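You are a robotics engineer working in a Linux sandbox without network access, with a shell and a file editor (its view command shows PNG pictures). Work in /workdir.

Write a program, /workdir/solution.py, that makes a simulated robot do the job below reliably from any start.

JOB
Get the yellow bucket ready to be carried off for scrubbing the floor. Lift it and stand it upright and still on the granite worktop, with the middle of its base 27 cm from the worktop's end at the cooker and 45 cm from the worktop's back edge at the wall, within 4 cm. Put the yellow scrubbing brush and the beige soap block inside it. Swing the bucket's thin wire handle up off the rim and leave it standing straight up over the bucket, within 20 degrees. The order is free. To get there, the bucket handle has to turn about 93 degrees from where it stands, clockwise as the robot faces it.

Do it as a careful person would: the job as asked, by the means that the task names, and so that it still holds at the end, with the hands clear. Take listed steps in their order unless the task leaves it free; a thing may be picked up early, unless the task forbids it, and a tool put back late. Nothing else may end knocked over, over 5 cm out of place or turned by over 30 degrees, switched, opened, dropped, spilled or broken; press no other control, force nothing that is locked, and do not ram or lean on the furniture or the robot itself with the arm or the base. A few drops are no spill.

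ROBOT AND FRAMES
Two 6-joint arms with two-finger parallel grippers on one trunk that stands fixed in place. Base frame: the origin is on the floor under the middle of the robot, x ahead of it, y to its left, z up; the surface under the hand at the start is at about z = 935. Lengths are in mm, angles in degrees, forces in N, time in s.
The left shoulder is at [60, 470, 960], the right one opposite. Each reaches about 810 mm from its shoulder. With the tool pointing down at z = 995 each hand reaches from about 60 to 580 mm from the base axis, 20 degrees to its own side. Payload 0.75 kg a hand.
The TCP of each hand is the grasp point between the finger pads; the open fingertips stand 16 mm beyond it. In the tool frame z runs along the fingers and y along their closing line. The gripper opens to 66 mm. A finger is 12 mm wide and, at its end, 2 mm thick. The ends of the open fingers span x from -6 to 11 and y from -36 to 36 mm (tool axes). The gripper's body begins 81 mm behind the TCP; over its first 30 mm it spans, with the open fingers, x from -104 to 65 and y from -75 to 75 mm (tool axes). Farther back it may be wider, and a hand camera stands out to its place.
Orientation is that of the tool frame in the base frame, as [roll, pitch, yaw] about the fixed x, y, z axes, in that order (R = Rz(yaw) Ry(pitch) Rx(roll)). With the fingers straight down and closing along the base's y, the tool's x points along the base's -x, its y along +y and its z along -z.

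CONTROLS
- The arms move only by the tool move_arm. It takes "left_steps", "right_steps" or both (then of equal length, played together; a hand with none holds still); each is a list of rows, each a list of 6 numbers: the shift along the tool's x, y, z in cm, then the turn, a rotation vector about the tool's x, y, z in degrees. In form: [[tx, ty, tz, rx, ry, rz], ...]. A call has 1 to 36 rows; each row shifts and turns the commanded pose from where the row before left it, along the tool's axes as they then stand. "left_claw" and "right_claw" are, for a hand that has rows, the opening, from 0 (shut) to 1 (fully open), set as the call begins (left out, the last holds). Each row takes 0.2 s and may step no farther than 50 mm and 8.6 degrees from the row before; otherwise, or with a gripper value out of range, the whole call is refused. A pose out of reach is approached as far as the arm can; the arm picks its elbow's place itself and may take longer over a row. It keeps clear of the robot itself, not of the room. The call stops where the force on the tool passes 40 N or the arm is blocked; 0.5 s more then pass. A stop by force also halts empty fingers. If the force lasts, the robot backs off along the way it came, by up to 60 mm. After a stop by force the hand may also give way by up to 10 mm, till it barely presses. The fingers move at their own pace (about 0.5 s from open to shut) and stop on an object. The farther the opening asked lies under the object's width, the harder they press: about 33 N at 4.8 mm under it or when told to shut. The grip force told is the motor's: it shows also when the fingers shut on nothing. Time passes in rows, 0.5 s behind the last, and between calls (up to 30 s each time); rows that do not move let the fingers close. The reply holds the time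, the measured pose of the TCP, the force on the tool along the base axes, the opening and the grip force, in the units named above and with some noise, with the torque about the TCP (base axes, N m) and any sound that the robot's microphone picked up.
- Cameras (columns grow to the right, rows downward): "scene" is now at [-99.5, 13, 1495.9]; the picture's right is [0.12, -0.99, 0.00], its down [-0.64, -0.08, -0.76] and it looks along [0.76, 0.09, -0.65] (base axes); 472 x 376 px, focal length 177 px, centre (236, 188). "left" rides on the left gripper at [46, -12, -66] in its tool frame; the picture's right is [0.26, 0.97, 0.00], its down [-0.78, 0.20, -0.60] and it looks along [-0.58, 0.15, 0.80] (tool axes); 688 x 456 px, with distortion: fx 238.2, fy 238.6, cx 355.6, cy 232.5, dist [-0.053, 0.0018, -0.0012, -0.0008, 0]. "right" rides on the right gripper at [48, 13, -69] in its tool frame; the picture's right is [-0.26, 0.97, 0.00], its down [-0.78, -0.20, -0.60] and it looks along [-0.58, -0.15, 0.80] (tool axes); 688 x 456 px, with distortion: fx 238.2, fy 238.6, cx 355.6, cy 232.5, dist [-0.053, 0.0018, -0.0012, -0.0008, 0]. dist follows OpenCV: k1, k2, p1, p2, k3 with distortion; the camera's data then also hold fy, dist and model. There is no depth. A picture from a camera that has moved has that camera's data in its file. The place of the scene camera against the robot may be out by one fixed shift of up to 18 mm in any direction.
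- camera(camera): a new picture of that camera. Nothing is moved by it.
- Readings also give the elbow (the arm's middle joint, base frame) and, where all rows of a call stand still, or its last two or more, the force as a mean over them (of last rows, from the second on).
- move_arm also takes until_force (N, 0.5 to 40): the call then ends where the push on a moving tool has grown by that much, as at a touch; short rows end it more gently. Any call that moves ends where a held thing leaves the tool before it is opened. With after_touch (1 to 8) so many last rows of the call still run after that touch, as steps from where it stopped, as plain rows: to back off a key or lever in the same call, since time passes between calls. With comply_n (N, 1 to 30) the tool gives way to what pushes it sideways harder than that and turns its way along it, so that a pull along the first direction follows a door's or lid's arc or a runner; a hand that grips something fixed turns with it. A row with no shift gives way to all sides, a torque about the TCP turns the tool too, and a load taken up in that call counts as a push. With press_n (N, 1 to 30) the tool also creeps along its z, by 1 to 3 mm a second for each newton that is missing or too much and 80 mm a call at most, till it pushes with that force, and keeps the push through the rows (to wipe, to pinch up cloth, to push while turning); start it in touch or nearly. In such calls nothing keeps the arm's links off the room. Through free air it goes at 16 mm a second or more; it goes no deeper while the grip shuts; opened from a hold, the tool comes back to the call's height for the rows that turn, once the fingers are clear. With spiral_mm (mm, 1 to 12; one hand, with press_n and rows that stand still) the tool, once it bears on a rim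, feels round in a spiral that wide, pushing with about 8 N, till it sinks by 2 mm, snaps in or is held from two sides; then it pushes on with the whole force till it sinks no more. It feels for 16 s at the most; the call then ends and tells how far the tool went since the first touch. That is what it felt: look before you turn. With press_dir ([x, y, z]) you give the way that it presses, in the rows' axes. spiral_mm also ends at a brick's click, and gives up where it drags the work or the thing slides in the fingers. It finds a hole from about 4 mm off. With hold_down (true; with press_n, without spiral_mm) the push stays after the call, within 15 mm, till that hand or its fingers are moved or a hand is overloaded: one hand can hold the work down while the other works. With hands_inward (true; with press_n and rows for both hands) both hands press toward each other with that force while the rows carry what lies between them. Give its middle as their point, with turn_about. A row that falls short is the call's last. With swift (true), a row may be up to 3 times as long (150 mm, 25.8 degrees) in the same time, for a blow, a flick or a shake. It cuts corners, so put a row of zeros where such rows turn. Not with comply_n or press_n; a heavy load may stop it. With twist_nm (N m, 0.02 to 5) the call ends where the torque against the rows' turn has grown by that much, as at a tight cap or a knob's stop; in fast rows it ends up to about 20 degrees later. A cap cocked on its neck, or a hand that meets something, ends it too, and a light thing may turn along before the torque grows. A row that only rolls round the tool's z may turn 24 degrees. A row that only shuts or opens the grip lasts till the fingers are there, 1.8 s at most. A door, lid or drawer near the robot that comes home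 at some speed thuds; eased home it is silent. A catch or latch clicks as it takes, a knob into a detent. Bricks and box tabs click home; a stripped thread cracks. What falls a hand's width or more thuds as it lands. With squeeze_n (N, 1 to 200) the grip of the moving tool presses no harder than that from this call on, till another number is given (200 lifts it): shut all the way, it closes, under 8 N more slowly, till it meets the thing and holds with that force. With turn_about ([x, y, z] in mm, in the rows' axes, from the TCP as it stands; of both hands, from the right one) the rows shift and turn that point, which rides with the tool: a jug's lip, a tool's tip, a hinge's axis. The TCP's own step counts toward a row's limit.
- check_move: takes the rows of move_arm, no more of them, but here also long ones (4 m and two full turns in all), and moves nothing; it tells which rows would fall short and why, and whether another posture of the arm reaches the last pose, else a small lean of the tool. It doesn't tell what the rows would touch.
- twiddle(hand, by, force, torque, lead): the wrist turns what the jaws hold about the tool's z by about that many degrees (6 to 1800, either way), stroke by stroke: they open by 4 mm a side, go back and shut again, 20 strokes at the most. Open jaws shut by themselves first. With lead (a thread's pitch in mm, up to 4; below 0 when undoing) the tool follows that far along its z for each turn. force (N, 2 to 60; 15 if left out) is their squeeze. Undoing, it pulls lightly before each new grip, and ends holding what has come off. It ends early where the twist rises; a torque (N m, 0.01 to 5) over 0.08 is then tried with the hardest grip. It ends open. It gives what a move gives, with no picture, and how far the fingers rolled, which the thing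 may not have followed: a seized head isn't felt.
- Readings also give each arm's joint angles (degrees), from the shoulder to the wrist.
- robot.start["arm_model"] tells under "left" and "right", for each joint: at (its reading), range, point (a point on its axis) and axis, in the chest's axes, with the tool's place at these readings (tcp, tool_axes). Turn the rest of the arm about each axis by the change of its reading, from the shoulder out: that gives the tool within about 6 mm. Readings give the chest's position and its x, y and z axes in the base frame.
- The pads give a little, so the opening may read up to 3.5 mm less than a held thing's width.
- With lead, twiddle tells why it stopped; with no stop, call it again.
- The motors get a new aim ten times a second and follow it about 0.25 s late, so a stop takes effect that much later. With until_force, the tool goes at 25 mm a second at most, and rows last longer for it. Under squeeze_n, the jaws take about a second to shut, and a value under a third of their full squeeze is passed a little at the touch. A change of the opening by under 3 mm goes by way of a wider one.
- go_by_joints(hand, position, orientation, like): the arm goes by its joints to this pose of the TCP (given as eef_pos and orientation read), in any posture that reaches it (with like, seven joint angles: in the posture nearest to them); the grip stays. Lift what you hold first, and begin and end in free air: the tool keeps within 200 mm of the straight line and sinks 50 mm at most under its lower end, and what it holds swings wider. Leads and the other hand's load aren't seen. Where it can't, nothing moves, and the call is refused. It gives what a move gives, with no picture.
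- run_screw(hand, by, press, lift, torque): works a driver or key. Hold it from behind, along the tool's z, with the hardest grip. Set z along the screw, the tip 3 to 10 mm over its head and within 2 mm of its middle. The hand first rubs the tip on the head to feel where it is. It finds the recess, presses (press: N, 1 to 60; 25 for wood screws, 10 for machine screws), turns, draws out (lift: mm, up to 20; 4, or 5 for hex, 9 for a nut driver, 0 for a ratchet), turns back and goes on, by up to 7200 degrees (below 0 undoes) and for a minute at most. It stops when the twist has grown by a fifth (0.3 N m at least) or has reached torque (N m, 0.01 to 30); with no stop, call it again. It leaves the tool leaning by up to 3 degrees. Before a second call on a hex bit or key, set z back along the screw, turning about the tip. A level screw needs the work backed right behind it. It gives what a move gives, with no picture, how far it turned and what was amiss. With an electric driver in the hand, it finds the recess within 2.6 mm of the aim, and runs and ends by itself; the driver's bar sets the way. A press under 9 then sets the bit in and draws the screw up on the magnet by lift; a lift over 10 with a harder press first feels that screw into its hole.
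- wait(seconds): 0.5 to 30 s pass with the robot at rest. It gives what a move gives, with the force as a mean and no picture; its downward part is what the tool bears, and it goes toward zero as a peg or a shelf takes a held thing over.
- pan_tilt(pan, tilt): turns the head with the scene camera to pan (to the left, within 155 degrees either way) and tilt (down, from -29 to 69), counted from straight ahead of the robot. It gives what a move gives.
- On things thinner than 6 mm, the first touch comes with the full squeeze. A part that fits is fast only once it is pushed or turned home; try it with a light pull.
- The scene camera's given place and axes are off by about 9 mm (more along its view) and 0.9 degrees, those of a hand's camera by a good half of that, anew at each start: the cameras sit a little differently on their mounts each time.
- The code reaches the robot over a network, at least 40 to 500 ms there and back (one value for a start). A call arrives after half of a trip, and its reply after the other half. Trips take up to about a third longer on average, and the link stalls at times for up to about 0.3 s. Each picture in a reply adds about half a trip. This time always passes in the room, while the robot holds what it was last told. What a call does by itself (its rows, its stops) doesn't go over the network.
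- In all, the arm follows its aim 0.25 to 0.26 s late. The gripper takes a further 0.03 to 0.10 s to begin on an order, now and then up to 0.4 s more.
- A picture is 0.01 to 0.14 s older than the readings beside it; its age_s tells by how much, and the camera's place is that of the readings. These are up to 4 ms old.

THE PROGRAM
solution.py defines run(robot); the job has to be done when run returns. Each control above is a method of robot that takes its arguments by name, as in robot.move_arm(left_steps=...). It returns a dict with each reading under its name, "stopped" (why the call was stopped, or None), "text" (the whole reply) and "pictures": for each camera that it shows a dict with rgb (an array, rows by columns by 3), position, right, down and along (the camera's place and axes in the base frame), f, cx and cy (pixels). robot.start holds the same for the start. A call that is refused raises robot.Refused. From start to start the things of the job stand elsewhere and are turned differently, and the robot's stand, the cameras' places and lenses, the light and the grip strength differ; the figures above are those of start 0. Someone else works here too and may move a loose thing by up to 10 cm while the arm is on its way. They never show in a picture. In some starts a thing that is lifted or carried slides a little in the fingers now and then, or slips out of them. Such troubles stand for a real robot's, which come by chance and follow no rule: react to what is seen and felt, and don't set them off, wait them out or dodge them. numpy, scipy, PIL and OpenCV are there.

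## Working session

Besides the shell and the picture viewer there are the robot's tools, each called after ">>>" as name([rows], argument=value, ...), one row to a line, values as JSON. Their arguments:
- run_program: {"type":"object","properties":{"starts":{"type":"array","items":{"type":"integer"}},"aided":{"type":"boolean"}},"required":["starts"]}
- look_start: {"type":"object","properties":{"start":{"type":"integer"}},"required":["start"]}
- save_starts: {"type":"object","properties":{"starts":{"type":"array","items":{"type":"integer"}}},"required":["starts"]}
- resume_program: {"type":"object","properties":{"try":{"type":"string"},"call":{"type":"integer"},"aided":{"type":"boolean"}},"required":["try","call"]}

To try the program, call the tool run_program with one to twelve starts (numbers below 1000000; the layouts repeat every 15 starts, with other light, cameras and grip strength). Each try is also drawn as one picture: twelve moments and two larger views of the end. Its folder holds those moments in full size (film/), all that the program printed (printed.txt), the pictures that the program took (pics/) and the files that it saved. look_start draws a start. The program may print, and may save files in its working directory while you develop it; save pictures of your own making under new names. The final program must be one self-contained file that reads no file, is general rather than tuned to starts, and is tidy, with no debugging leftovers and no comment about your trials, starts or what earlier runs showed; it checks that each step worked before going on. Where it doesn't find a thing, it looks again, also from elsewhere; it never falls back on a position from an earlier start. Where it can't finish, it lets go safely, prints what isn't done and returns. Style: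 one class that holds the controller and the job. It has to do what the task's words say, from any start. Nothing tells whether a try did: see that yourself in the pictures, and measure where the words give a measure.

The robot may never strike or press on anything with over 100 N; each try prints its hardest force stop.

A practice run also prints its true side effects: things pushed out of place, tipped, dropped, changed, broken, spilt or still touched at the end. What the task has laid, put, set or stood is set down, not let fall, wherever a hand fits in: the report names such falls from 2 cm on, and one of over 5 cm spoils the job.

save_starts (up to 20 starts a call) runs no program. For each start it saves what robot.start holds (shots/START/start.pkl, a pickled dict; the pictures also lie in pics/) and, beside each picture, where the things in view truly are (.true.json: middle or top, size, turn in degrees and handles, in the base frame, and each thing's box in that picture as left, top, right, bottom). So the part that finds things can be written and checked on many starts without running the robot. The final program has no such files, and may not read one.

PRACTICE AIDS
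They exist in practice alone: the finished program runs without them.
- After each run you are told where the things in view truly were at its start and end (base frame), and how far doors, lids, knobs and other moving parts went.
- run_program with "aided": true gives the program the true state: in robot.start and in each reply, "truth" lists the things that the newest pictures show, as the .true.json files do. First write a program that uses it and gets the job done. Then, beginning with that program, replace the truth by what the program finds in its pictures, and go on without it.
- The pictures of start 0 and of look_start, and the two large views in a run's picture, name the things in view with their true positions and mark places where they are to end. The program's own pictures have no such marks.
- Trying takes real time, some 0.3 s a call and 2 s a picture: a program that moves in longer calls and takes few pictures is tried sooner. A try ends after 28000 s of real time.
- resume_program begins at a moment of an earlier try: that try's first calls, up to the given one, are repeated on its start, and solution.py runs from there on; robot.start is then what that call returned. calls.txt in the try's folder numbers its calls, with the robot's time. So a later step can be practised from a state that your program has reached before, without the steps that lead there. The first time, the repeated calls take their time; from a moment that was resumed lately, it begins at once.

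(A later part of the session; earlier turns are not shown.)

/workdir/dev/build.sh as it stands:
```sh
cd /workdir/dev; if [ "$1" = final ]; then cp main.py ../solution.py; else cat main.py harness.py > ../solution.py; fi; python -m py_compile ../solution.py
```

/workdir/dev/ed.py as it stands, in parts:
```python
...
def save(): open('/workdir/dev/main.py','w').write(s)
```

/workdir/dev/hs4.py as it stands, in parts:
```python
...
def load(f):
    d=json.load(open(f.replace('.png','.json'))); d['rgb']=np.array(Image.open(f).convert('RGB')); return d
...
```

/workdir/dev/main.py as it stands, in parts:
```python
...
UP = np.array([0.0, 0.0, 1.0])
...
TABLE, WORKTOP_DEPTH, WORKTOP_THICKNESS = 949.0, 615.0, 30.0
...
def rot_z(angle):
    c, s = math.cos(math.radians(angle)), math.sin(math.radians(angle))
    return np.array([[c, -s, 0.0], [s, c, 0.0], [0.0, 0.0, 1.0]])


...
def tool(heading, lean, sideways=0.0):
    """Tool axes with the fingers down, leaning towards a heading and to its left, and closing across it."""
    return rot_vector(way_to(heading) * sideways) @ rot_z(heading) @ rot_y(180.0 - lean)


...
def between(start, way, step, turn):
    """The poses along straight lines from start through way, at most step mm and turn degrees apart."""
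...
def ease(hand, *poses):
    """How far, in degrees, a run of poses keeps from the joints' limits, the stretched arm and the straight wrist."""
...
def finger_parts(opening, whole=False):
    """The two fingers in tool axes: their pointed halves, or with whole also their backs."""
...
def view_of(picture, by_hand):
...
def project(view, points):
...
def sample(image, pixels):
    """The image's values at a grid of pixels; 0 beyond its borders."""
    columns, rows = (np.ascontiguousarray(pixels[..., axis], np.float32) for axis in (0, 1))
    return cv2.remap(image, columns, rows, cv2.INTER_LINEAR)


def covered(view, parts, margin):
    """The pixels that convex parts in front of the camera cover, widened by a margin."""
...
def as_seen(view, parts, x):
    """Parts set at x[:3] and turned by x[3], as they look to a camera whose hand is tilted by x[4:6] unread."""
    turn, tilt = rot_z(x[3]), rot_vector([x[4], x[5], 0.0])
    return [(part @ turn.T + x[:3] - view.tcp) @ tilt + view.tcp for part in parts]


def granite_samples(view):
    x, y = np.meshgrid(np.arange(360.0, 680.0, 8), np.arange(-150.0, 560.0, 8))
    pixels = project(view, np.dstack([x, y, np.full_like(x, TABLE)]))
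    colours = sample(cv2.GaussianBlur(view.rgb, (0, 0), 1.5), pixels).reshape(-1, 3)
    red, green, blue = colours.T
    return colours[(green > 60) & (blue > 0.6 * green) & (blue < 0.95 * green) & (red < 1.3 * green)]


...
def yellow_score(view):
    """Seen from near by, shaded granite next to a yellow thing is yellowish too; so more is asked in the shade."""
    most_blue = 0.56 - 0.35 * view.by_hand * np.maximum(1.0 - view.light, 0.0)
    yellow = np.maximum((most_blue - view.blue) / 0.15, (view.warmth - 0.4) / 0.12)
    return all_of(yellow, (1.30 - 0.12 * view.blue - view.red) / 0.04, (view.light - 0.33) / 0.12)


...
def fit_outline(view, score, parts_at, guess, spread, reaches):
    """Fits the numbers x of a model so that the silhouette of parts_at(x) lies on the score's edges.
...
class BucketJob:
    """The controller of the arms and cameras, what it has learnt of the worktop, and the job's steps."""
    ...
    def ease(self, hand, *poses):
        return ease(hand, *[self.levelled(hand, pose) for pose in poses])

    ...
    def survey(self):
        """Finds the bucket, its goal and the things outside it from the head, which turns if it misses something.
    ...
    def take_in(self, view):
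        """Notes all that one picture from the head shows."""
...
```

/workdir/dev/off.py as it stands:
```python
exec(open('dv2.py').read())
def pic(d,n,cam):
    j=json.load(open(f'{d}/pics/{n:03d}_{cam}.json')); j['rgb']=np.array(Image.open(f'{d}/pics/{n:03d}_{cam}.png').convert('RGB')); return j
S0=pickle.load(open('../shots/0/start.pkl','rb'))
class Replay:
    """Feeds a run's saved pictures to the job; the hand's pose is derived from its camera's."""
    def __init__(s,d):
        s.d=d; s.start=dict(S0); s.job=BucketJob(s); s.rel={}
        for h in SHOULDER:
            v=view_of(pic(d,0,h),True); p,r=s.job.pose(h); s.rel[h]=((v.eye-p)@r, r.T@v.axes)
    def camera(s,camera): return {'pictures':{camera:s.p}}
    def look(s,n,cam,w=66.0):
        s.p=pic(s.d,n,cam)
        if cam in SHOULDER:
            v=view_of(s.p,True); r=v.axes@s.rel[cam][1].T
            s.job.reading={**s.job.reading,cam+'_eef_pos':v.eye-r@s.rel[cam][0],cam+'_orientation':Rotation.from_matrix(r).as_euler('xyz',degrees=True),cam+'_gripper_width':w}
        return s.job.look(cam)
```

View /workdir/dev/m.png

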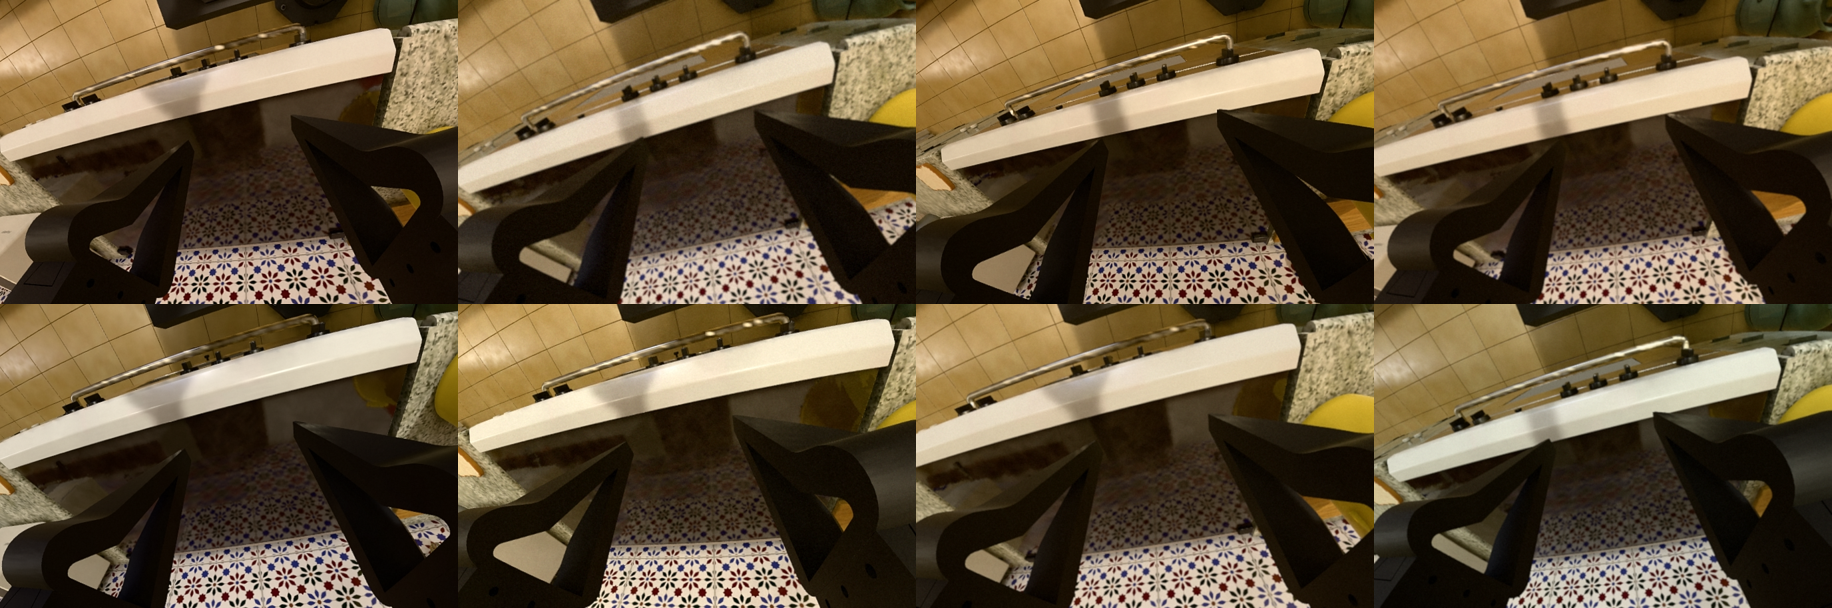

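```bash
cd /workdir/dev; cat > o4.py <<'E'
exec(open('off.py').read())
import os
for d in sorted(glob.glob('/workdir/runs/0*_start*')):
    if d.split('/')[-1][:3] not in ('037','038','039','040'): continue
    ns=[int(os.path.basename(f)[:3]) for f in sorted(glob.glob(d+'/pics/*_right.png'))[1:]]
    if not ns: continue
    out=[]
    for own in (False,True):
        R=Replay(d); j=R.job
        R.look(1,'scene'); R.look(2,'left'); j.take_in(R.look(3,'scene')); x0=j.bucket.x.copy()
        if own:
            s=max((granite_samples(view_of(pic(d,n,'right'),True)) for n in [0]+ns),key=len); j.granite['right']=s
        q=[]
        for n in ns[:2] if '9001' not in d else ns[:9]:
            v=R.look(n,'right',56.0); sc=yellow_score(v)*v.free
            f=fit_outline(v,sc,lambda x:as_seen(v,j.bucket.parts,x),x0,j.bucket.spread,(40,20,10,5,3)); q.append(f'{f.quality:.2f}')
            if '9001' not in d: x0=f.x
        out.append(' '.join(q)+f' mount {j.mount["right"].quality:.2f} n={len(j.granite.get("right",[]))}')
    print(d[-9:],' || '.join(out))
E
OMP_NUM_THREADS=1 python o4.py
```

```text
start4508 0.79 0.75 mount 0.50 n=524 || 0.79 0.75 mount 0.50 n=524
start4509 0.84 0.82 mount 0.64 n=0 || 0.76 0.73 mount 0.60 n=175
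start4510 0.78 0.64 mount 0.58 n=0 || 0.89 0.68 mount 0.57 n=82
start4511 0.75 0.56 mount 0.67 n=0 || 0.75 0.52 mount 0.67 n=115
start4512 0.74 0.92 mount 0.00 n=0 || 0.72 0.79 mount 0.37 n=70
start4513 0.67 0.58 mount 0.65 n=0 || 0.90 0.81 mount 0.69 n=59
start4514 0.82 0.75 mount 0.65 n=1547 || 0.82 0.75 mount 0.65 n=1547
start4515 0.79 0.79 mount 0.45 n=426 || 0.79 0.79 mount 0.45 n=426
start4516 0.63 0.53 mount 0.67 n=0 || 0.71 0.57 mount 0.65 n=148
start4517 0.80 0.72 mount 0.54 n=1291 || 0.80 0.72 mount 0.54 n=1291
start4518 0.76 0.82 mount 0.67 n=1816 || 0.76 0.82 mount 0.67 n=1816
start4519 0.85 0.93 mount 0.66 n=1920 || 0.85 0.93 mount 0.66 n=1920
start4520 0.58 0.79 mount 0.53 n=366 || 0.58 0.79 mount 0.53 n=366
start4521 0.78 0.87 mount 0.67 n=1917 || 0.78 0.87 mount 0.67 n=1917
start7001 0.79 0.60 mount 0.64 n=0 || 0.82 0.67 mount 0.66 n=419
start7018 0.69 0.73 mount 0.00 n=533 || 0.69 0.73 mount 0.00 n=533
start7035 0.81 0.76 mount 0.00 n=468 || 0.81 0.76 mount 0.00 n=468
start7052 0.77 0.71 mount 0.59 n=1234 || 0.77 0.71 mount 0.59 n=1234
start7069 0.74 0.93 mount 0.64 n=2195 || 0.74 0.93 mount 0.64 n=2195
start7086 0.74 0.71 mount 0.62 n=1939 || 0.74 0.71 mount 0.62 n=1939
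start7103 0.85 0.95 mount 0.62 n=1709 || 0.85 0.94 mount 0.60 n=1709
start7120 0.88 0.56 mount 0.70 n=0 || 0.94 0.82 mount 0.70 n=102
start7137 0.83 0.84 mount 0.52 n=0 || 0.84 0.78 mount 0.50 n=78
start7154 0.75 0.84 mount 0.62 n=1459 || 0.75 0.84 mount 0.62 n=1459
start9001 0.40 0.28 0.35 0.44 0.23 0.29 0.26 0.32 0.22 mount 0.64 n=0 || 0.77 0.59 0.80 0.78 0.70 0.88 0.84 0.86 0.86 mount 0.63 n=357
start9002 0.70 0.66 mount 0.49 n=1201 || 0.70 0.66 mount 0.49 n=1201
start9003 0.74 0.79 mount 0.65 n=1656 || 0.74 0.79 mount 0.65 n=1656
start9005 0.65 0.76 mount 0.49 n=350 || 0.65 0.76 mount 0.49 n=350
start9012 0.83 0.83 mount 0.64 n=307 || 0.83 0.83 mount 0.64 n=307
start9013 0.90 0.97 mount 0.61 n=0 || 0.90 0.94 mount 0.62 n=49
start9014 0.71 0.88 mount 0.63 n=1662 || 0.71 0.88 mount 0.63 n=1662
```

```bash
cd /workdir; cat runs/040_start9012/printed.txt; ls runs/040_start9012 runs/040_start9012/pics | grep -v json | tr '\n' ' '; cat runs/040_start9012/calls.txt | tr '\n' ';' | cut -c1-5000
```

```text
Trying again: stopped in row 4 (left hand): the force on the tool passed its limit at 40 N (the readings are from after the stop); the commanded pose is now the measured one
Trying again: no hand can carry the bucket by its rim
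Trying again: the left hand cannot reach there
The bucket stands ready.
runs/040_start9012: calls.txt film film.png pics printed.txt solution.py  runs/040_start9012/pics: 000_left.png 000_right.png 000_scene.png 001_scene.png 002_left.png 003_scene.png 006_left.png 008_left.png 020_scene.png 023_right.png 026_right.png 032_scene.png 035_left.png 040_scene.png 043_left.png 049_left.png 061_scene.png 064_left.png 068_left.png 080_scene.png 082_left.png 083_left.png 086_left.png 088_left.png 094_left.png 096_left.png 101_scene.png 109_left.png 110_left.png 113_scene.png 115_left.png 116_left.png 119_left.png 121_left.png 125_left.png 128_left.png 133_scene.png 140_left.png 141_left.png 143_scene.png 145_left.png 149_left.png 154_left.png 155_left.png 158_left.png 164_scene.png 171_scene.png 177_scene.png 1 0.2 s camera;2 0.6 s camera;3 1.1 s camera;4 8.0 s move_arm;5 8.3 s camera;6 10.2 s move_arm;7 10.4 s camera;8 12.6 s move_arm;9 14.4 s move_arm;10 16.0 s move_arm;11 17.5 s move_arm;12 19.5 s move_arm;13 21.4 s move_arm;14 23.6 s move_arm;15 28.5 s move_arm;16 28.8 s camera;17 34.7 s move_arm;18 35.0 s camera;19 37.1 s move_arm;20 38.3 s move_arm;21 38.6 s camera;22 40.4 s move_arm;23 42.5 s move_arm;24 47.6 s move_arm;25 47.9 s camera;26 55.1 s move_arm;27 55.4 s camera;28 57.1 s move_arm;29 58.5 s move_arm;30 64.0 s move_arm;31 64.2 s camera;32 71.7 s move_arm;33 72.0 s camera;34 73.9 s move_arm;35 75.1 s move_arm;36 76.2 s move_arm;37 77.5 s move_arm;38 77.8 s camera;39 79.9 s move_arm;40 81.8 s move_arm;41 83.3 s move_arm;42 89.1 s move_arm;43 91.5 s move_arm;44 93.3 s move_arm;45 95.3 s move_arm;46 99.3 s move_arm;47 99.6 s camera;48 105.7 s move_arm;49 106.0 s camera;50 108.0 s move_arm;51 109.1 s move_arm;52 110.4 s move_arm;53 110.7 s camera;54 112.8 s move_arm;55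 114.8 s move_arm;56 116.3 s move_arm;57 120.5 s move_arm;58 122.9 s move_arm;59 124.7 s move_arm;60 126.8 s move_arm;61 131.7 s move_arm;62 131.9 s camera;63 137.9 s move_arm;64 138.2 s camera;65 138.6 s camera;66 143.3 s move_arm;67 143.6 s camera;68 146.2 s move_arm;69 146.5 s camera;70 148.3 s move_arm;71 149.5 s move_arm;72 150.8 s move_arm;73 151.9 s move_arm;74 152.2 s camera;75 153.9 s move_arm;76 154.2 s camera;77 156.1 s move_arm;78 157.9 s move_arm;79 165.2 s move_arm;80 165.5 s camera;81 167.5 s move_arm;82 168.7 s move_arm;83 173.6 s move_arm;84 175.4 s move_arm;85 179.0 s move_arm;86 182.1 s move_arm;87 182.4 s camera;88 182.8 s camera;89 187.8 s move_arm;90 188.1 s camera;91 193.6 s move_arm;92 193.8 s camera;93 194.2 s camera;94 198.8 s move_arm;95 199.1 s camera;96 201.3 s move_arm;97 201.5 s camera;98 203.2 s move_arm;99 204.4 s move_arm;100 205.6 s move_arm;101 205.9 s camera;102 207.6 s move_arm;103 208.8 s move_arm;104 209.2 s camera;105 211.3 s move_arm;106 213.2 s move_arm;107 219.4 s move_arm;108 219.7 s camera;109 221.7 s move_arm;110 226.7 s move_arm;111 228.5 s move_arm;112 232.3 s move_arm;113 235.5 s move_arm;114 235.8 s camera;115 236.2 s camera;116 241.2 s move_arm;117 241.5 s camera;118 249.3 s move_arm;119 249.6 s camera;120 251.3 s move_arm;121 252.5 s move_arm;122 253.7 s move_arm;123 254.0 s camera;124 255.7 s move_arm;125 256.9 s move_arm;126 258.0 s move_arm;127 258.3 s camera;128 258.8 s camera;129 261.0 s move_arm;130 264.3 s move_arm;131 264.7 s camera;132 266.2 s move_arm;133 272.2 s move_arm;134 274.8 s move_arm;135 277.4 s move_arm;136 277.7 s camera;137 279.5 s move_arm;138 281.0 s move_arm;139 283.6 s move_arm;140 284.8 s move_arm;141 287.2 s move_arm;142 289.2 s move_arm;143 289.6 s camera;144 290.7 s move_arm;145 292.5 s move_arm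;146 296.1 s move_arm;147 298.3 s move_arm;148 304.7 s move_arm;149 305.0 s camera;
```

```bash
cd /workdir/dev; cat > m9012.py <<'E'
from PIL import Image, ImageDraw
d='/workdir/runs/040_start9012/pics/'
ns=['003_scene','006_left','008_left','020_scene','023_right','026_right','032_scene','035_left','040_scene']
W,H=600,400
m=Image.new('RGB',(W*3,H*3))
for i,n in enumerate(ns):
    t=Image.open(d+n+'.png').convert('RGB')
    if 'scene' in n: t=t.crop((90,40,390,240))
    t=t.resize((W,H)); ImageDraw.Draw(t).text((4,4),n,fill=(255,0,0)); m.paste(t,((i%3)*W,(i//3)*H))
m.save('m.png')
E
python m9012.py; ls ../runs/040_start9012/film
```

```text
00_0s.png
01_14s.png
02_35s.png
03_55s.png
04_77s.png
05_100s.png
06_121s.png
07_152s.png
08_188s.png
09_220s.png
10_272s.png
11_305s.png
```

View /workdir/dev/m.png

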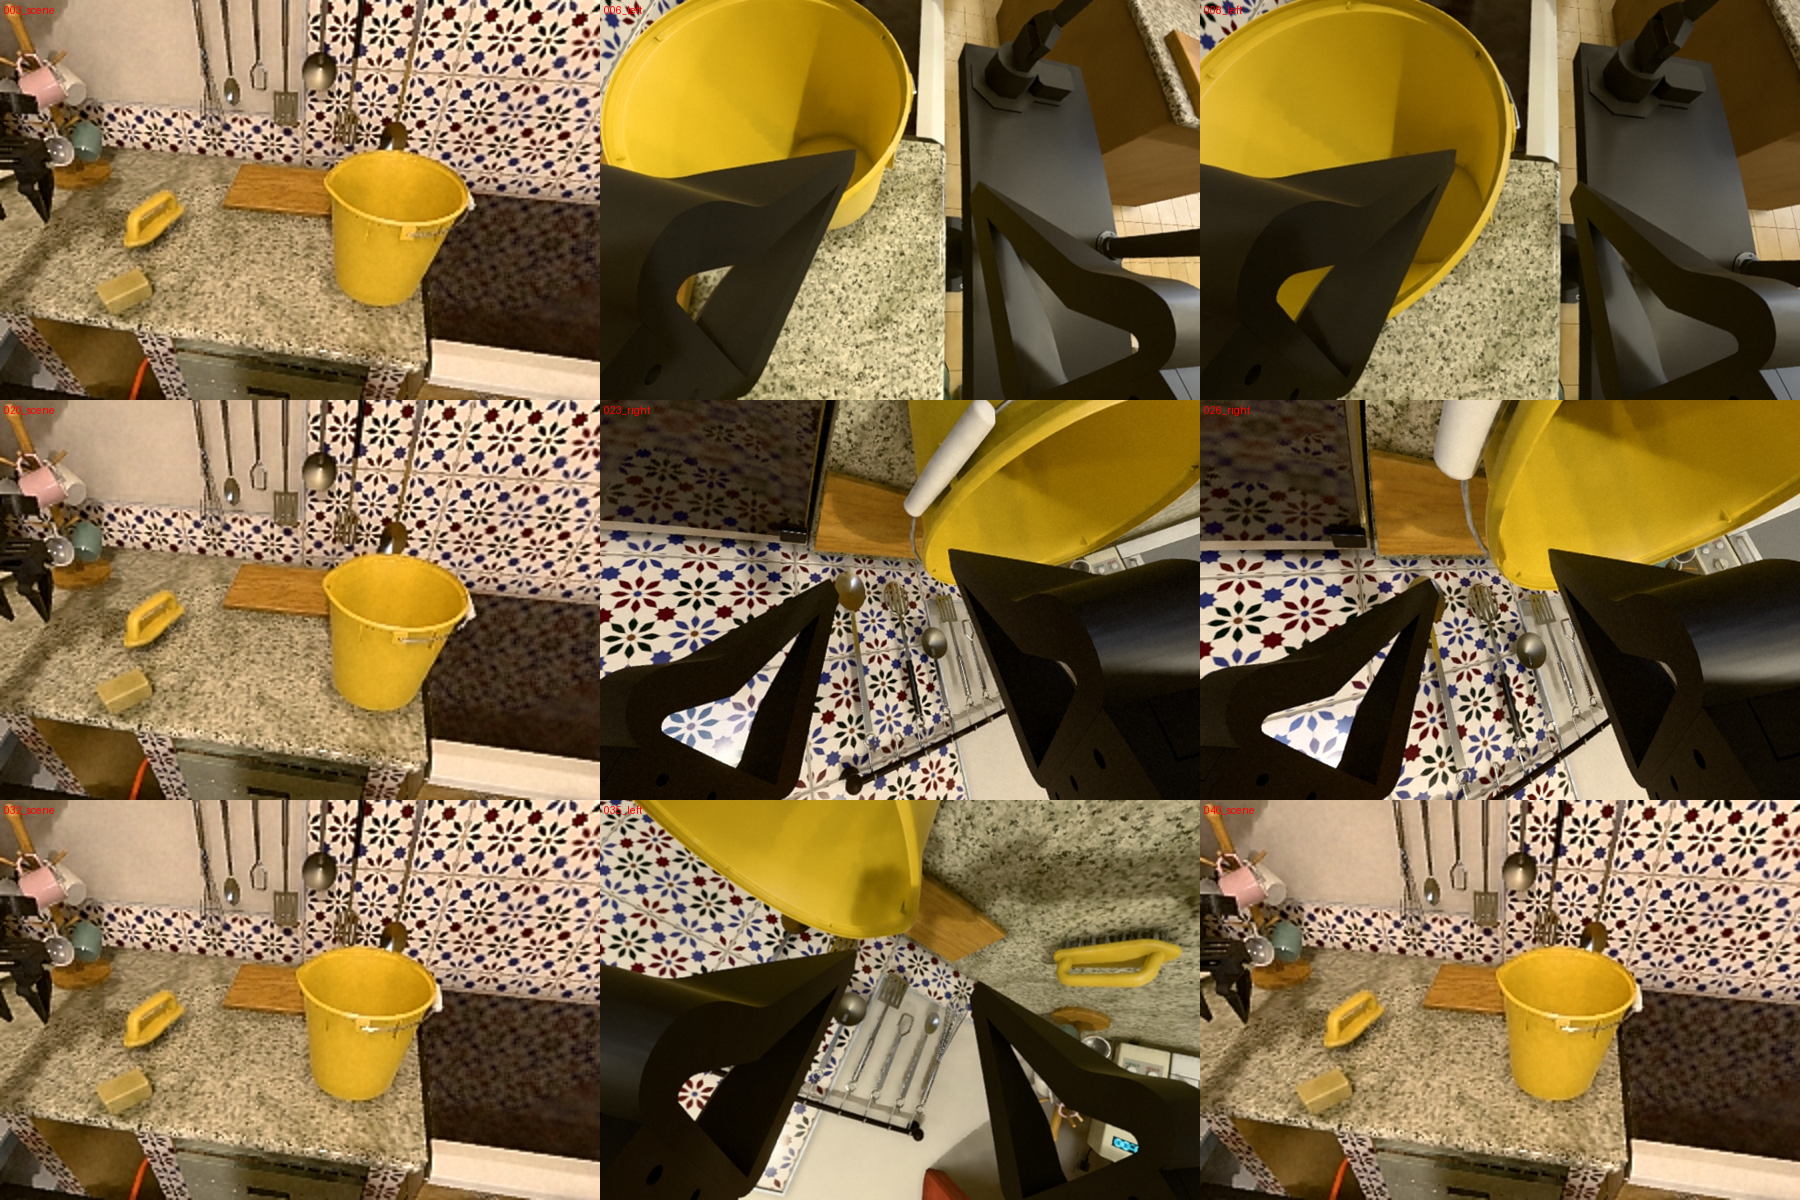

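```bash
cd /workdir/dev; cat harness.py; bash build.sh; tail -3 ../solution.py
```

```text
import pickle, traceback, re
RESUME=None; Trouble=RuntimeError
np.set_printoptions(precision=0, suppress=True, linewidth=200)
class Spy:
    def __init__(s,robot):
        s._r=robot; s.start=robot.start; s.Refused=robot.Refused; s.log=[('start',{},robot.start)]; s.truth={}; s._t(robot.start); s.n=0; s.out=[]; s.fits=[]
    def _t(s,rep):
        for t in rep.get('truth') or []: s.truth[t['name']]=t
    def __getattr__(s,n):
        f=getattr(s._r,n)
        def g(**k):
            rep=f(**k); s.n+=1; s._t(rep); s.log.append((n,k,rep))
            if n=='move_arm':
                h='left' if 'left_steps' in k else 'right'
                s.say(f"{h[0]}{len(k[h+'_steps'])} {np.array(rep[h+'_eef_pos'])} e={np.array(rep[h+'_eef_pos'])-s.job.meant[h][0]} w={rep[h+'_gripper_width']} {(rep['stopped'] or '')[:70]}{s.changes()}")
            return rep
        return g
    def state(s):
        ex=''; T=s.truth
        for n,k in (('bucket','B'),('soap block','S'),('scrubbing brush','R')):
            if n in T: ex+=f" {k}{[int(v) for v in T[n]['centre']]}y{T[n]['yaw']:.0f}t{T[n]['tilt']:.0f}".replace(', ',',')
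        if 'bucket handle' in T: ex+=f" H{T['bucket handle']['now']:.0f}"
        return ex
    def changes(s):
        now=s.state().split(); old=s.__dict__.get('old',[]); s.old=now; return ' '.join(w for w in now if w not in old)
    def say(s,t): s.out.append(re.sub(r'\.(?=[ \]])|np.float64|array','',re.sub(r' +',' ',f"#{s.n} {t}")).replace('[ ','['))
class Traced(BucketJob):
    def fit(s,view,thing,guesses,*a):
        r=super().fit(view,thing,guesses,*a); t=s.robot.truth.get({'soap':'soap block','brush':'scrubbing brush'}.get(thing.name,thing.name))
        if r is not None: s.robot.fits.append((s.robot.n,thing.name,r.x.copy(),view.eye,view.tcp))
        if r is None: s.robot.say(f"fit {thing.name} none")
        elif t: s.robot.say(f"fit {thing.name} {'hand' if view.by_hand else 'scene'} q{r.quality:.2f} err={r.x[:3]-[*t['centre'][:2],949]} yaw {wrap(r.x[3]-t['yaw']+90*(thing is s.bucket),180 if thing is s.soap else 360):.0f} tilt {r.x[4:]}")
        else: s.robot.say(f"fit {thing.name} q{r.quality:.2f} {r.x}")
        return r
for _n in [n for n in vars(BucketJob) if n.startswith('plan_') or n in ('carry_by_rim','stow','finish','stand_handle','haul','clear_hand','survey','fit_grip')]:
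    def _w(n):
        def f(s,*a,**k):
            if not n.startswith('plan_') and n not in ('survey','fit_grip'): s.robot.say(f"{n} {[getattr(v,'name',v) for v in a]}")
            try: r=getattr(BucketJob,n)(s,*a,**k)
            except Trouble as t: s.robot.say(f"TROUBLE in {n}: {t}"); raise
            if n.startswith('plan_') and n not in ('plan_way_in','plan_haul'): s.robot.say(f"{n} -> "+re.sub(r'(\.\d)\d+',r'\1',str(r[:3])))
            if n=='survey': s.robot.say(f"goal {s.goal[:2]} bucket {s.bucket.x[:2]} handle {np.array(s.handle_side())} up {s.handle_up}")
            if n=='fit_grip': s.robot.say(f"grip -> {r}")
            return r
        return f
    setattr(Traced,_n,_w(_n))
_fd=floor_differs
def floor_differs(a,b):
    c=(b-a)[~np.isnan(b-a)].reshape(-1,2); print('floor',len(c),(c.std(0)*1000).round()); return _fd(a,b)
def run(robot):
    robot=Spy(robot); robot.job=Traced(robot)
    try:
        if RESUME:
            j=robot.job; j.home=RESUME['home']; j.told=RESUME['told']; j.meant=dict(j.home); j.outside=[t for t in j.outside if t.name in RESUME['outside']]
            j.votes=np.maximum(-(wrap(AROUND-RESUME['side'])/5)**2,-30)
        robot.job.work()
    except Exception: robot.say(traceback.format_exc()); print(traceback.format_exc()[-600:])
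    finally:
        robot.say(f"mounts {[(m.x,round(float(m.quality),2)) for m in robot.job.mount.values()]}")
        pickle.dump(robot.log,open('log.pkl','wb')); pickle.dump(robot.fits,open('fits.pkl','wb')); open('trace.txt','w').write('\n'.join(robot.out)+'\n')
        print(robot.state())
        robot.say(f"mounts {[(m.x,round(float(m.quality),2)) for m in robot.job.mount.values()]}")
        pickle.dump(robot.log,open('log.pkl','wb')); pickle.dump(robot.fits,open('fits.pkl','wb')); open('trace.txt','w').write('\n'.join(robot.out)+'\n')
        print(robot.state())
```

View /workdir/runs/040_start9012/film/01_14s.png

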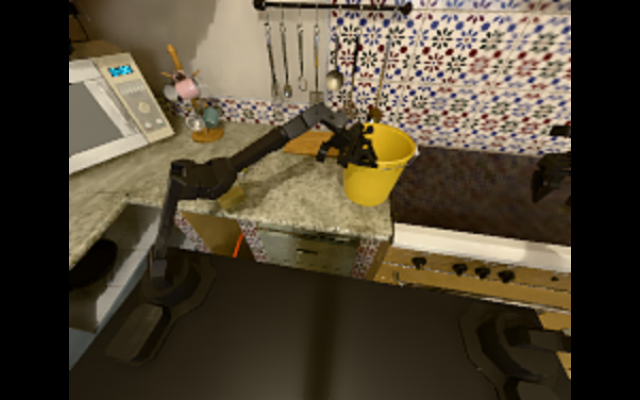

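>>> run_program(starts=[9012])

```text
start 9012: the program ran to its end; ended at 266 s after 134 calls; force stops 0; side effects: none; picture: runs/041_start9012/film.png
truly, at the start (base frame, mm): bucket middle [476.0, -78.0, 1055.0], turned 8.0 degrees; far worktop top [460.0, 220.0, 949.0], turned -90.0 degrees; scrubbing brush middle [520.0, 409.0, 991.0], turned 161.0 degrees; soap block middle [331.0, 386.0, 968.0], turned -42.0 degrees; bucket handle middle [491.0, -183.0, 1139.0], turned to 93.0 degrees (shut 93.0, open -93.0); cooker glass lid middle [492.0, -625.0, 940.0], turned to -0.0 degrees (shut 0.0, open 90.0); back left burner knob middle [268.0, -495.0, 832.0], turned to 0.0 degrees (shut 0.0, open 180.0); front left burner knob middle [268.0, -423.0, 832.0], turned to 0.0 degrees (shut 0.0, open 180.0); middle burner knob middle [268.0, -568.0, 832.0], turned to 0.0 degrees (shut 0.0, open 180.0); oven dial middle [268.0, -290.0, 832.0], turned to 0.0 degrees (shut 0.0, open 240.0); coffee cup middle [692.0, 686.0, 1196.0], turned 71.0 degrees
truly, at the end (base frame, mm): bucket middle [453.0, 102.0, 1055.0], turned -95.0 degrees; far worktop top [460.0, 220.0, 949.0], turned -90.0 degrees; scrubbing brush middle [448.0, 104.0, 1032.0], turned 132.0 degrees; soap block middle [448.0, 106.0, 971.0], turned -47.0 degrees; bucket handle middle [457.0, 102.0, 1251.0], turned to -2.2 degrees (shut 93.0, open -93.0); cooker glass lid middle [492.0, -625.0, 940.0], turned to -0.0 degrees (shut 0.0, open 90.0); back left burner knob middle [268.0, -495.0, 832.0], turned to 0.0 degrees (shut 0.0, open 180.0); front left burner knob middle [268.0, -423.0, 832.0], turned to 0.0 degrees (shut 0.0, open 180.0); middle burner knob middle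 [268.0, -568.0, 832.0], turned to 0.0 degrees (shut 0.0, open 180.0); oven dial middle [268.0, -290.0, 832.0], turned to 0.0 degrees (shut 0.0, open 240.0); coffee cup middle [692.0, 686.0, 1196.0], turned 71.0 degrees
truly, parts that move: bucket handle turns from 93 (shut) to -93 (open) degrees: 93 at the start, -3.3 to 93 on the way, -2.2 at the end; cooker glass lid turns from 0 (shut) to 90 (open) degrees: -0 at the start, -0 to -0 on the way, -0 at the end; back left burner knob turns from 0 (shut) to 180 (open) degrees: 0 at the start, 0 to 0 on the way, 0 at the end; front left burner knob turns from 0 (shut) to 180 (open) degrees: 0 at the start, 0 to 0 on the way, 0 at the end; middle burner knob turns from 0 (shut) to 180 (open) degrees: 0 at the start, 0 to 0 on the way, 0 at the end; oven dial turns from 0 (shut) to 240 (open) degrees: 0 at the start, 0 to 0 on the way, 0 at the end; top green drawer slides from 0 (shut) to 390 (open) mm: 0 at the start, 0 to 0 on the way, 0 at the end
Trying again: the soap has been moved
floor 329 [ 37. 126.]
floor 334 [ 64. 524.]
The bucket stands ready.
```

```bash
cd /workdir/dev; head -32 ../runs/041_start9012/trace.txt | cut -c1-200; cat > f1.py <<'E'
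import pickle,sys,numpy as np
np.set_printoptions(precision=1,suppress=True)
L=pickle.load(open(sys.argv[1]+'/log.pkl','rb'))
for n,(name,k,rep) in enumerate(L[:int(sys.argv[2])]):
    if name=='move_arm':
        h='left' if 'left_steps' in k else 'right'
        print(n,h,len(k[h+'_steps']),rep[h+'_eef_pos'],'F',rep[h+'_wrist_force'],'q',rep[h+'_joint angles'],rep[h+'_gripper_width'])
E
python f1.py ../runs/041_start9012 20
```

```text
#3 fit bucket q0.91 [467 -55 957 -118 -0 0]
#3 fit bucket q0.90 [467 -55 949 -118 -0 0]
#3 fit soap q0.92 [332 407 949 -29 -0 0]
#3 fit brush q0.69 [521 434 949 162 -0 0]
#3 goal [442 125] bucket [467 -55] handle [-84 8] up False
#3 carry_by_rim []
#3 plan_rim_carry -> ('left', [170, 50, 1, 0], -40)
#4 l23 [366 20 1208] e=[-2 -1 2] w=56.0 
#5 fit bucket q0.67 [467 -80 945 -81 -1 4]
#6 l5 [362 -35 1179] e=[-2 -0 2] w=56.0 
#7 l2 [364 -35 1176] e=[0 -1 -1] w=56.0 
#8 fit bucket q0.81 [472 -80 947 -82 -1 3]
#8 plan_rim_carry -> ('left', [170, 50, 1, 0], -50)
#9 l6 [369 -73 1146] e=[1 -0 -1] w=56.0 
#10 l4 [370 -74 1147] e=[2 -1 -0] w=6.3 
#11 l4 [370 -75 1176] e=[0 -2 -7] w=5.0 
#12 l20 [325 152 1178] e=[3 -2 -4] w=5.2 
#13 l8 [323 153 1148] e=[1 -0 4] w=5.5 
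#14 l4 [323 154 1146] e=[1 1 1] w=55.7 
#15 l7 [356 184 1202] e=[0 -2 -2] w=55.7 
#16 l16 [303 468 1156] e=[3 -3 -1] w=55.7 
#17 fit bucket q0.87 [383 73 950 -133 -0 0]
#17 fit soap q0.90 [334 392 949 -29 -0 0]
#17 fit brush q0.70 [521 418 949 164 -0 0]
#17 goal [445 110] bucket [383 73] handle [-137 4] up False
#17 carry_by_rim []
#17 plan_rim_carry -> ('left', [100, -25, 1, 0], -60)
#18 l23 [324 176 1229] e=[-4 -1 6] w=55.7 
#19 fit bucket q0.75 [381 69 949 -134 -3 -1]
#20 l4 [345 169 1189] e=[-2 -2 -1] w=55.7 
#21 l2 [347 172 1188] e=[0 0 -1] w=55.7 
#22 fit bucket q0.83 [377 69 953 -136 -3 -1]
4 left 23 [366.2, 20.0, 1207.7] F [3.0, -1.7, 9.1] q [43.3, 19.5, 0.0, 48.2, 37.0, 78.1, 123.5] 56.0
6 left 5 [362.0, -34.6, 1179.1] F [-6.1, 8.7, -3.3] q [49.2, 25.9, 0.0, 43.7, 32.0, 72.1, 124.7] 56.0
7 left 2 [364.2, -35.3, 1176.1] F [-9.6, 12.6, -6.1] q [49.2, 26.2, 0.0, 43.6, 31.7, 71.8, 124.8] 56.0
9 left 6 [368.9, -72.9, 1145.5] F [-18.0, 22.9, -12.9] q [51.6, 35.9, 0.0, 32.4, 30.0, 73.4, 128.5] 56.0
10 left 4 [369.8, -74.3, 1146.6] F [3.0, -1.8, 5.8] q [51.6, 35.9, 0.0, 32.5, 30.0, 72.7, 128.0] 6.3
11 left 4 [369.8, -75.0, 1175.6] F [-17.0, 23.7, -17.4] q [52.9, 37.3, 0.0, 24.3, 25.0, 75.1, 128.0] 5.0
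12 left 20 [325.2, 151.7, 1177.8] F [-6.8, 2.0, -5.9] q [30.1, 16.8, 0.0, 57.5, 50.5, 112.9, 71.6] 5.2
13 left 8 [322.7, 153.2, 1148.0] F [18.1, -7.6, 13.0] q [29.9, 14.0, 0.0, 67.6, 48.9, 107.6, 63.9] 5.5
14 left 4 [323.2, 154.0, 1145.5] F [11.9, -5.2, 5.5] q [30.0, 13.9, 0.0, 67.8, 48.3, 107.4, 63.9] 55.7
15 left 7 [356.5, 183.8, 1202.2] F [-22.8, 9.1, -15.7] q [24.5, 22.6, 0.0, 43.6, 54.2, 121.8, 74.3] 55.7
16 left 16 [303.2, 468.3, 1156.5] F [12.2, -1.3, 11.0] q [0.4, -19.1, 0.0, 91.0, 0.0, 108.2, 0.4] 55.7
18 left 23 [323.7, 175.5, 1228.9] F [-1.0, 2.5, 0.6] q [60.4, 2.0, 0.0, 59.2, -25.3, 100.5, 63.0] 55.7
```

```bash
cd /workdir/dev; cat > f2.py <<'E'
import pickle,sys,glob,numpy as np
rows=[]
for f in sorted(glob.glob('../runs/0[2-4]*/log.pkl'))[-90:]:
    try: L=pickle.load(open(f,'rb'))
    except Exception as e: continue
    for n,(name,k,rep) in enumerate(L):
        if name=='move_arm':
            h='left' if 'left_steps' in k else 'right'
            rows.append((rep[h+'_joint angles'][3],np.linalg.norm(rep[h+'_wrist_force']),f.split('/')[2],n,h,rep['stopped']))
e=np.array([r[0] for r in rows]); F=np.array([r[1] for r in rows])
for a in range(10,70,3):
    m=(e>=a)&(e<a+3)
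    if m.any(): print(a,m.sum(),np.percentile(F[m],[50,90,100]).round(1))
for r in sorted(rows,key=lambda r:-r[1])[:25]: print(r[0],round(r[1],1),r[2:5],(r[5] or '')[:60])
print([ (r[0],r[2],r[3]) for r in rows if r[5] and 'force' in r[5]])
E
python f2.py; cat p3.py
```

```text
19 3 [23.8 23.8 23.8]
22 14 [26.  32.2 34. ]
25 23 [28.8 31.8 33.6]
28 18 [31.3 33.8 34.7]
31 32 [30.5 34.9 39.6]
34 229 [16.4 33.2 36.5]
37 152 [21.1 33.3 37.5]
40 72 [27.6 33.5 37.4]
43 130 [27.2 33.7 37.8]
46 181 [26.1 32.5 36.2]
49 205 [25.3 32.3 35.5]
52 228 [19.8 29.9 32.8]
55 230 [21.7 29.  32.9]
58 231 [19.  27.6 31. ]
61 236 [21.  26.1 30.4]
64 211 [19.2 26.4 31. ]
67 173 [18.5 24.4 27.9]
33.5 39.6 ('032_start4501', 165, 'left') 
43.3 37.8 ('026_start3016', 122, 'left') 
31.6 37.8 ('025_start2056', 33, 'left') 
37.0 37.5 ('020_start1021', 63, 'left') 
38.1 37.4 ('026_start3016', 56, 'left') 
40.3 37.4 ('026_start3015', 108, 'left') 
37.7 37.2 ('032_start4501', 35, 'left') 
37.0 37.1 ('026_start3016', 88, 'left') 
43.4 37.0 ('026_start3015', 109, 'left') 
45.8 36.9 ('026_start3016', 123, 'left') 
39.1 36.8 ('020_start1021', 24, 'left') 
41.4 36.6 ('026_start3015', 102, 'left') 
42.3 36.5 ('036_start3051', 162, 'left') 
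36.4 36.5 ('020_start1021', 59, 'left') 
34.7 36.5 ('025_start3001', 31, 'left') 
41.5 36.5 ('021_start9', 125, 'left') 
35.8 36.5 ('035_start3046', 32, 'left') 
36.3 36.4 ('025_start2056', 81, 'left') 
37.6 36.2 ('033_start3046', 30, 'left') 
46.9 36.2 ('036_start3046', 112, 'left') 
41.1 36.2 ('034_start3044', 173, 'left') 
34.3 36.2 ('026_start3015', 107, 'left') 
47.2 36.1 ('035_start3046', 117, 'left') 
34.1 36.1 ('026_start3016', 14, 'right') 
39.7 36.0 ('034_start3044', 172, 'left') 
[(103.9, '032_start3044', 55)]
exec(open('dv2.py').read())
import time
floor_differs=lambda *a:True
class F2:
    def __init__(s,i): s.start=pickle.load(open(f'../shots/{i}/start.pkl','rb'))
    def camera(s,camera): return s.start
class J(BucketJob):
    def play(s,hand,aims,opening=None,**k): s.told[hand]=aims[-1]
    def settle(s,*a): pass
    def pose(s,hand): return s.meant[hand] if hasattr(s,"meant") else BucketJob.pose(s,hand)
    def travel(s,hand,pose,opening=None):
        t=time.time(); s.rec=None; BucketJob.travel(s,hand,pose,opening)
        g=s.gaps(hand,s.rec,np.vstack([hand_points(66),*s.load])); s.out+=f" [{len(s.rec)} {g.min():.0f}/{min(g[0],g[-1]):.0f}]"; s.tmax=max(s.tmax,time.time()-t)
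    def move(s,hand,*way,**k): s.rec=[s.meant[hand],*way]; BucketJob.move(s,hand,*way,**k)
    def look_closer(s,*a,**k): return 0
    def follow_bucket(s): return 0
    def seek(s,thing): s.travel('left',s.lookout(thing.x[:2])); return True
    def pinch(s,hand,force=0): return s.w
    def opening(s,hand): return s.w
    def fit_grip(s): return s.bucket.x
for i in map(int,sys.argv[1:]) if sys.argv[1:] else range(15):
    j=J(F2(i)); j.w=66; j.tmax=0; j.look('scene'); j.survey(); spot=j.loading_spot(); j.out=f"{i}"
    try:
        for k in range(4):
            hand,g,turn,way=j.plan_rim_carry(spot,j.rim_grasps(),4.0); H=j.handle_side()[0]; j.out+=f" {hand[0]}"
            j.travel(hand,backed(rim_pose(j.bucket.x,*g),90))
            place=j.bucket.x[:3]+way[-1][0]-rim_pose(j.bucket.x,g[0]+turn,*g[1:3],0,DROOP)[0]
            j.votes=-(wrap(AROUND-H-turn)/6)**2; j.bucket.x[:3]=place; j.surveyed=place; j.bucket.x[3]=H+turn
            j.meant[hand]=way[-1]; j.back_off(hand,70,20); j.go_home()
            if j.is_staged(j.bucket.x,j.bucket.x[3],spot): break
        for th in list(j.outside):
            if th.x is None: j.out+=' UNSEEN'; j.outside.remove(th); continue
            j.w=th.width-2; j.out+=' '+th.name; j.stow(th); j.go_home()
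        j.w=15; j.out+=f' finish {j.plan_swing()}'
        def fb(): j.surveyed=j.goal.copy(); j.bucket.x[:3]=j.goal
        st=j.plan_swing(); j.hook_handle(st); j.stand_handle(st); j.follow_bucket=fb; ph=j.plan_haul(j.meant['left']); j.out+=f" {ph[0]:.0f},{ph[1]:.0f}"; j.haul(); j.relieve_handle(); j.out+=f" part {ease('left',*parting_poses(j.meant['left'],j.bucket.x[3])):.0f}"; j.leave_handle(); j.go_home()
    except Trouble as t: j.out+=f' TROUBLE {t}'
    print(j.out,f'{j.tmax:.1f}s')
```

```bash
cd /workdir/dev; cat > o6.py <<'E'
exec(open('off.py').read())
x,y=np.meshgrid(np.arange(360.0,680.0,8),np.arange(-150.0,560.0,8)); G=np.dstack([x,y,np.full_like(x,TABLE)]).reshape(-1,3)
J=[]
for i in range(15):
    st=pickle.load(open(f'../shots/{i}/start.pkl','rb'))
    class F: 
        start=st
        def camera(s,camera): return st
    j=BucketJob(F()); j.survey(); v=view_of(st['pictures']['right'],True); p,r=j.pose('right'); J.append((j,v,(v.eye-p)@r,r.T@v.axes))
for up,head,lean in itertools.product((60,120,180),(50,70,90),(10,25,40)):
    ns=[]
    for j,v,e,a in J:
        pose=(j.home['right'][0]+up*UP,tool(head,lean)); v.eye=pose[0]+pose[1]@e; v.axes=pose[1]@a
        m=1-covered(v,[p@rot_z(j.bucket.x[3]).T+j.bucket.x[:3] for p in j.bucket.parts],2)
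        m[215:]=0
        m*=1-covered(v,[p@pose[1].T+pose[0] for p in finger_parts(66,True)],4)
        ns.append(int((sample(m.astype(np.float32),project(v,G[None]))>0.9).sum()))
    print(up,head,lean,round(ease('right',*between(j.home['right'],[pose],30,7))),min(ns),int(np.median(ns)))
E
OMP_NUM_THREADS=1 python o6.py
```

```text
60 50 10 4 0 0
60 50 25 11 19 42
60 50 40 12 894 1008
60 70 10 1 0 0
60 70 25 4 72 125
60 70 40 5 768 1041
60 90 10 -2 0 0
60 90 25 -3 34 73
60 90 40 -5 551 742
120 50 10 -9 0 4
120 50 25 1 148 236
120 50 40 8 1030 1285
120 70 10 -12 0 0
120 70 25 -7 210 311
120 70 40 -3 750 1034
120 90 10 -16 0 0
120 90 25 -15 169 244
120 90 40 -14 784 1033
180 50 10 -33 0 9
180 50 25 -15 278 414
180 50 40 -2 1061 1320
180 70 10 -35 25 45
180 70 25 -25 381 545
180 70 40 -13 764 1020
180 90 10 -37 8 15
180 90 25 -33 254 404
180 90 40 -24 776 1019
```

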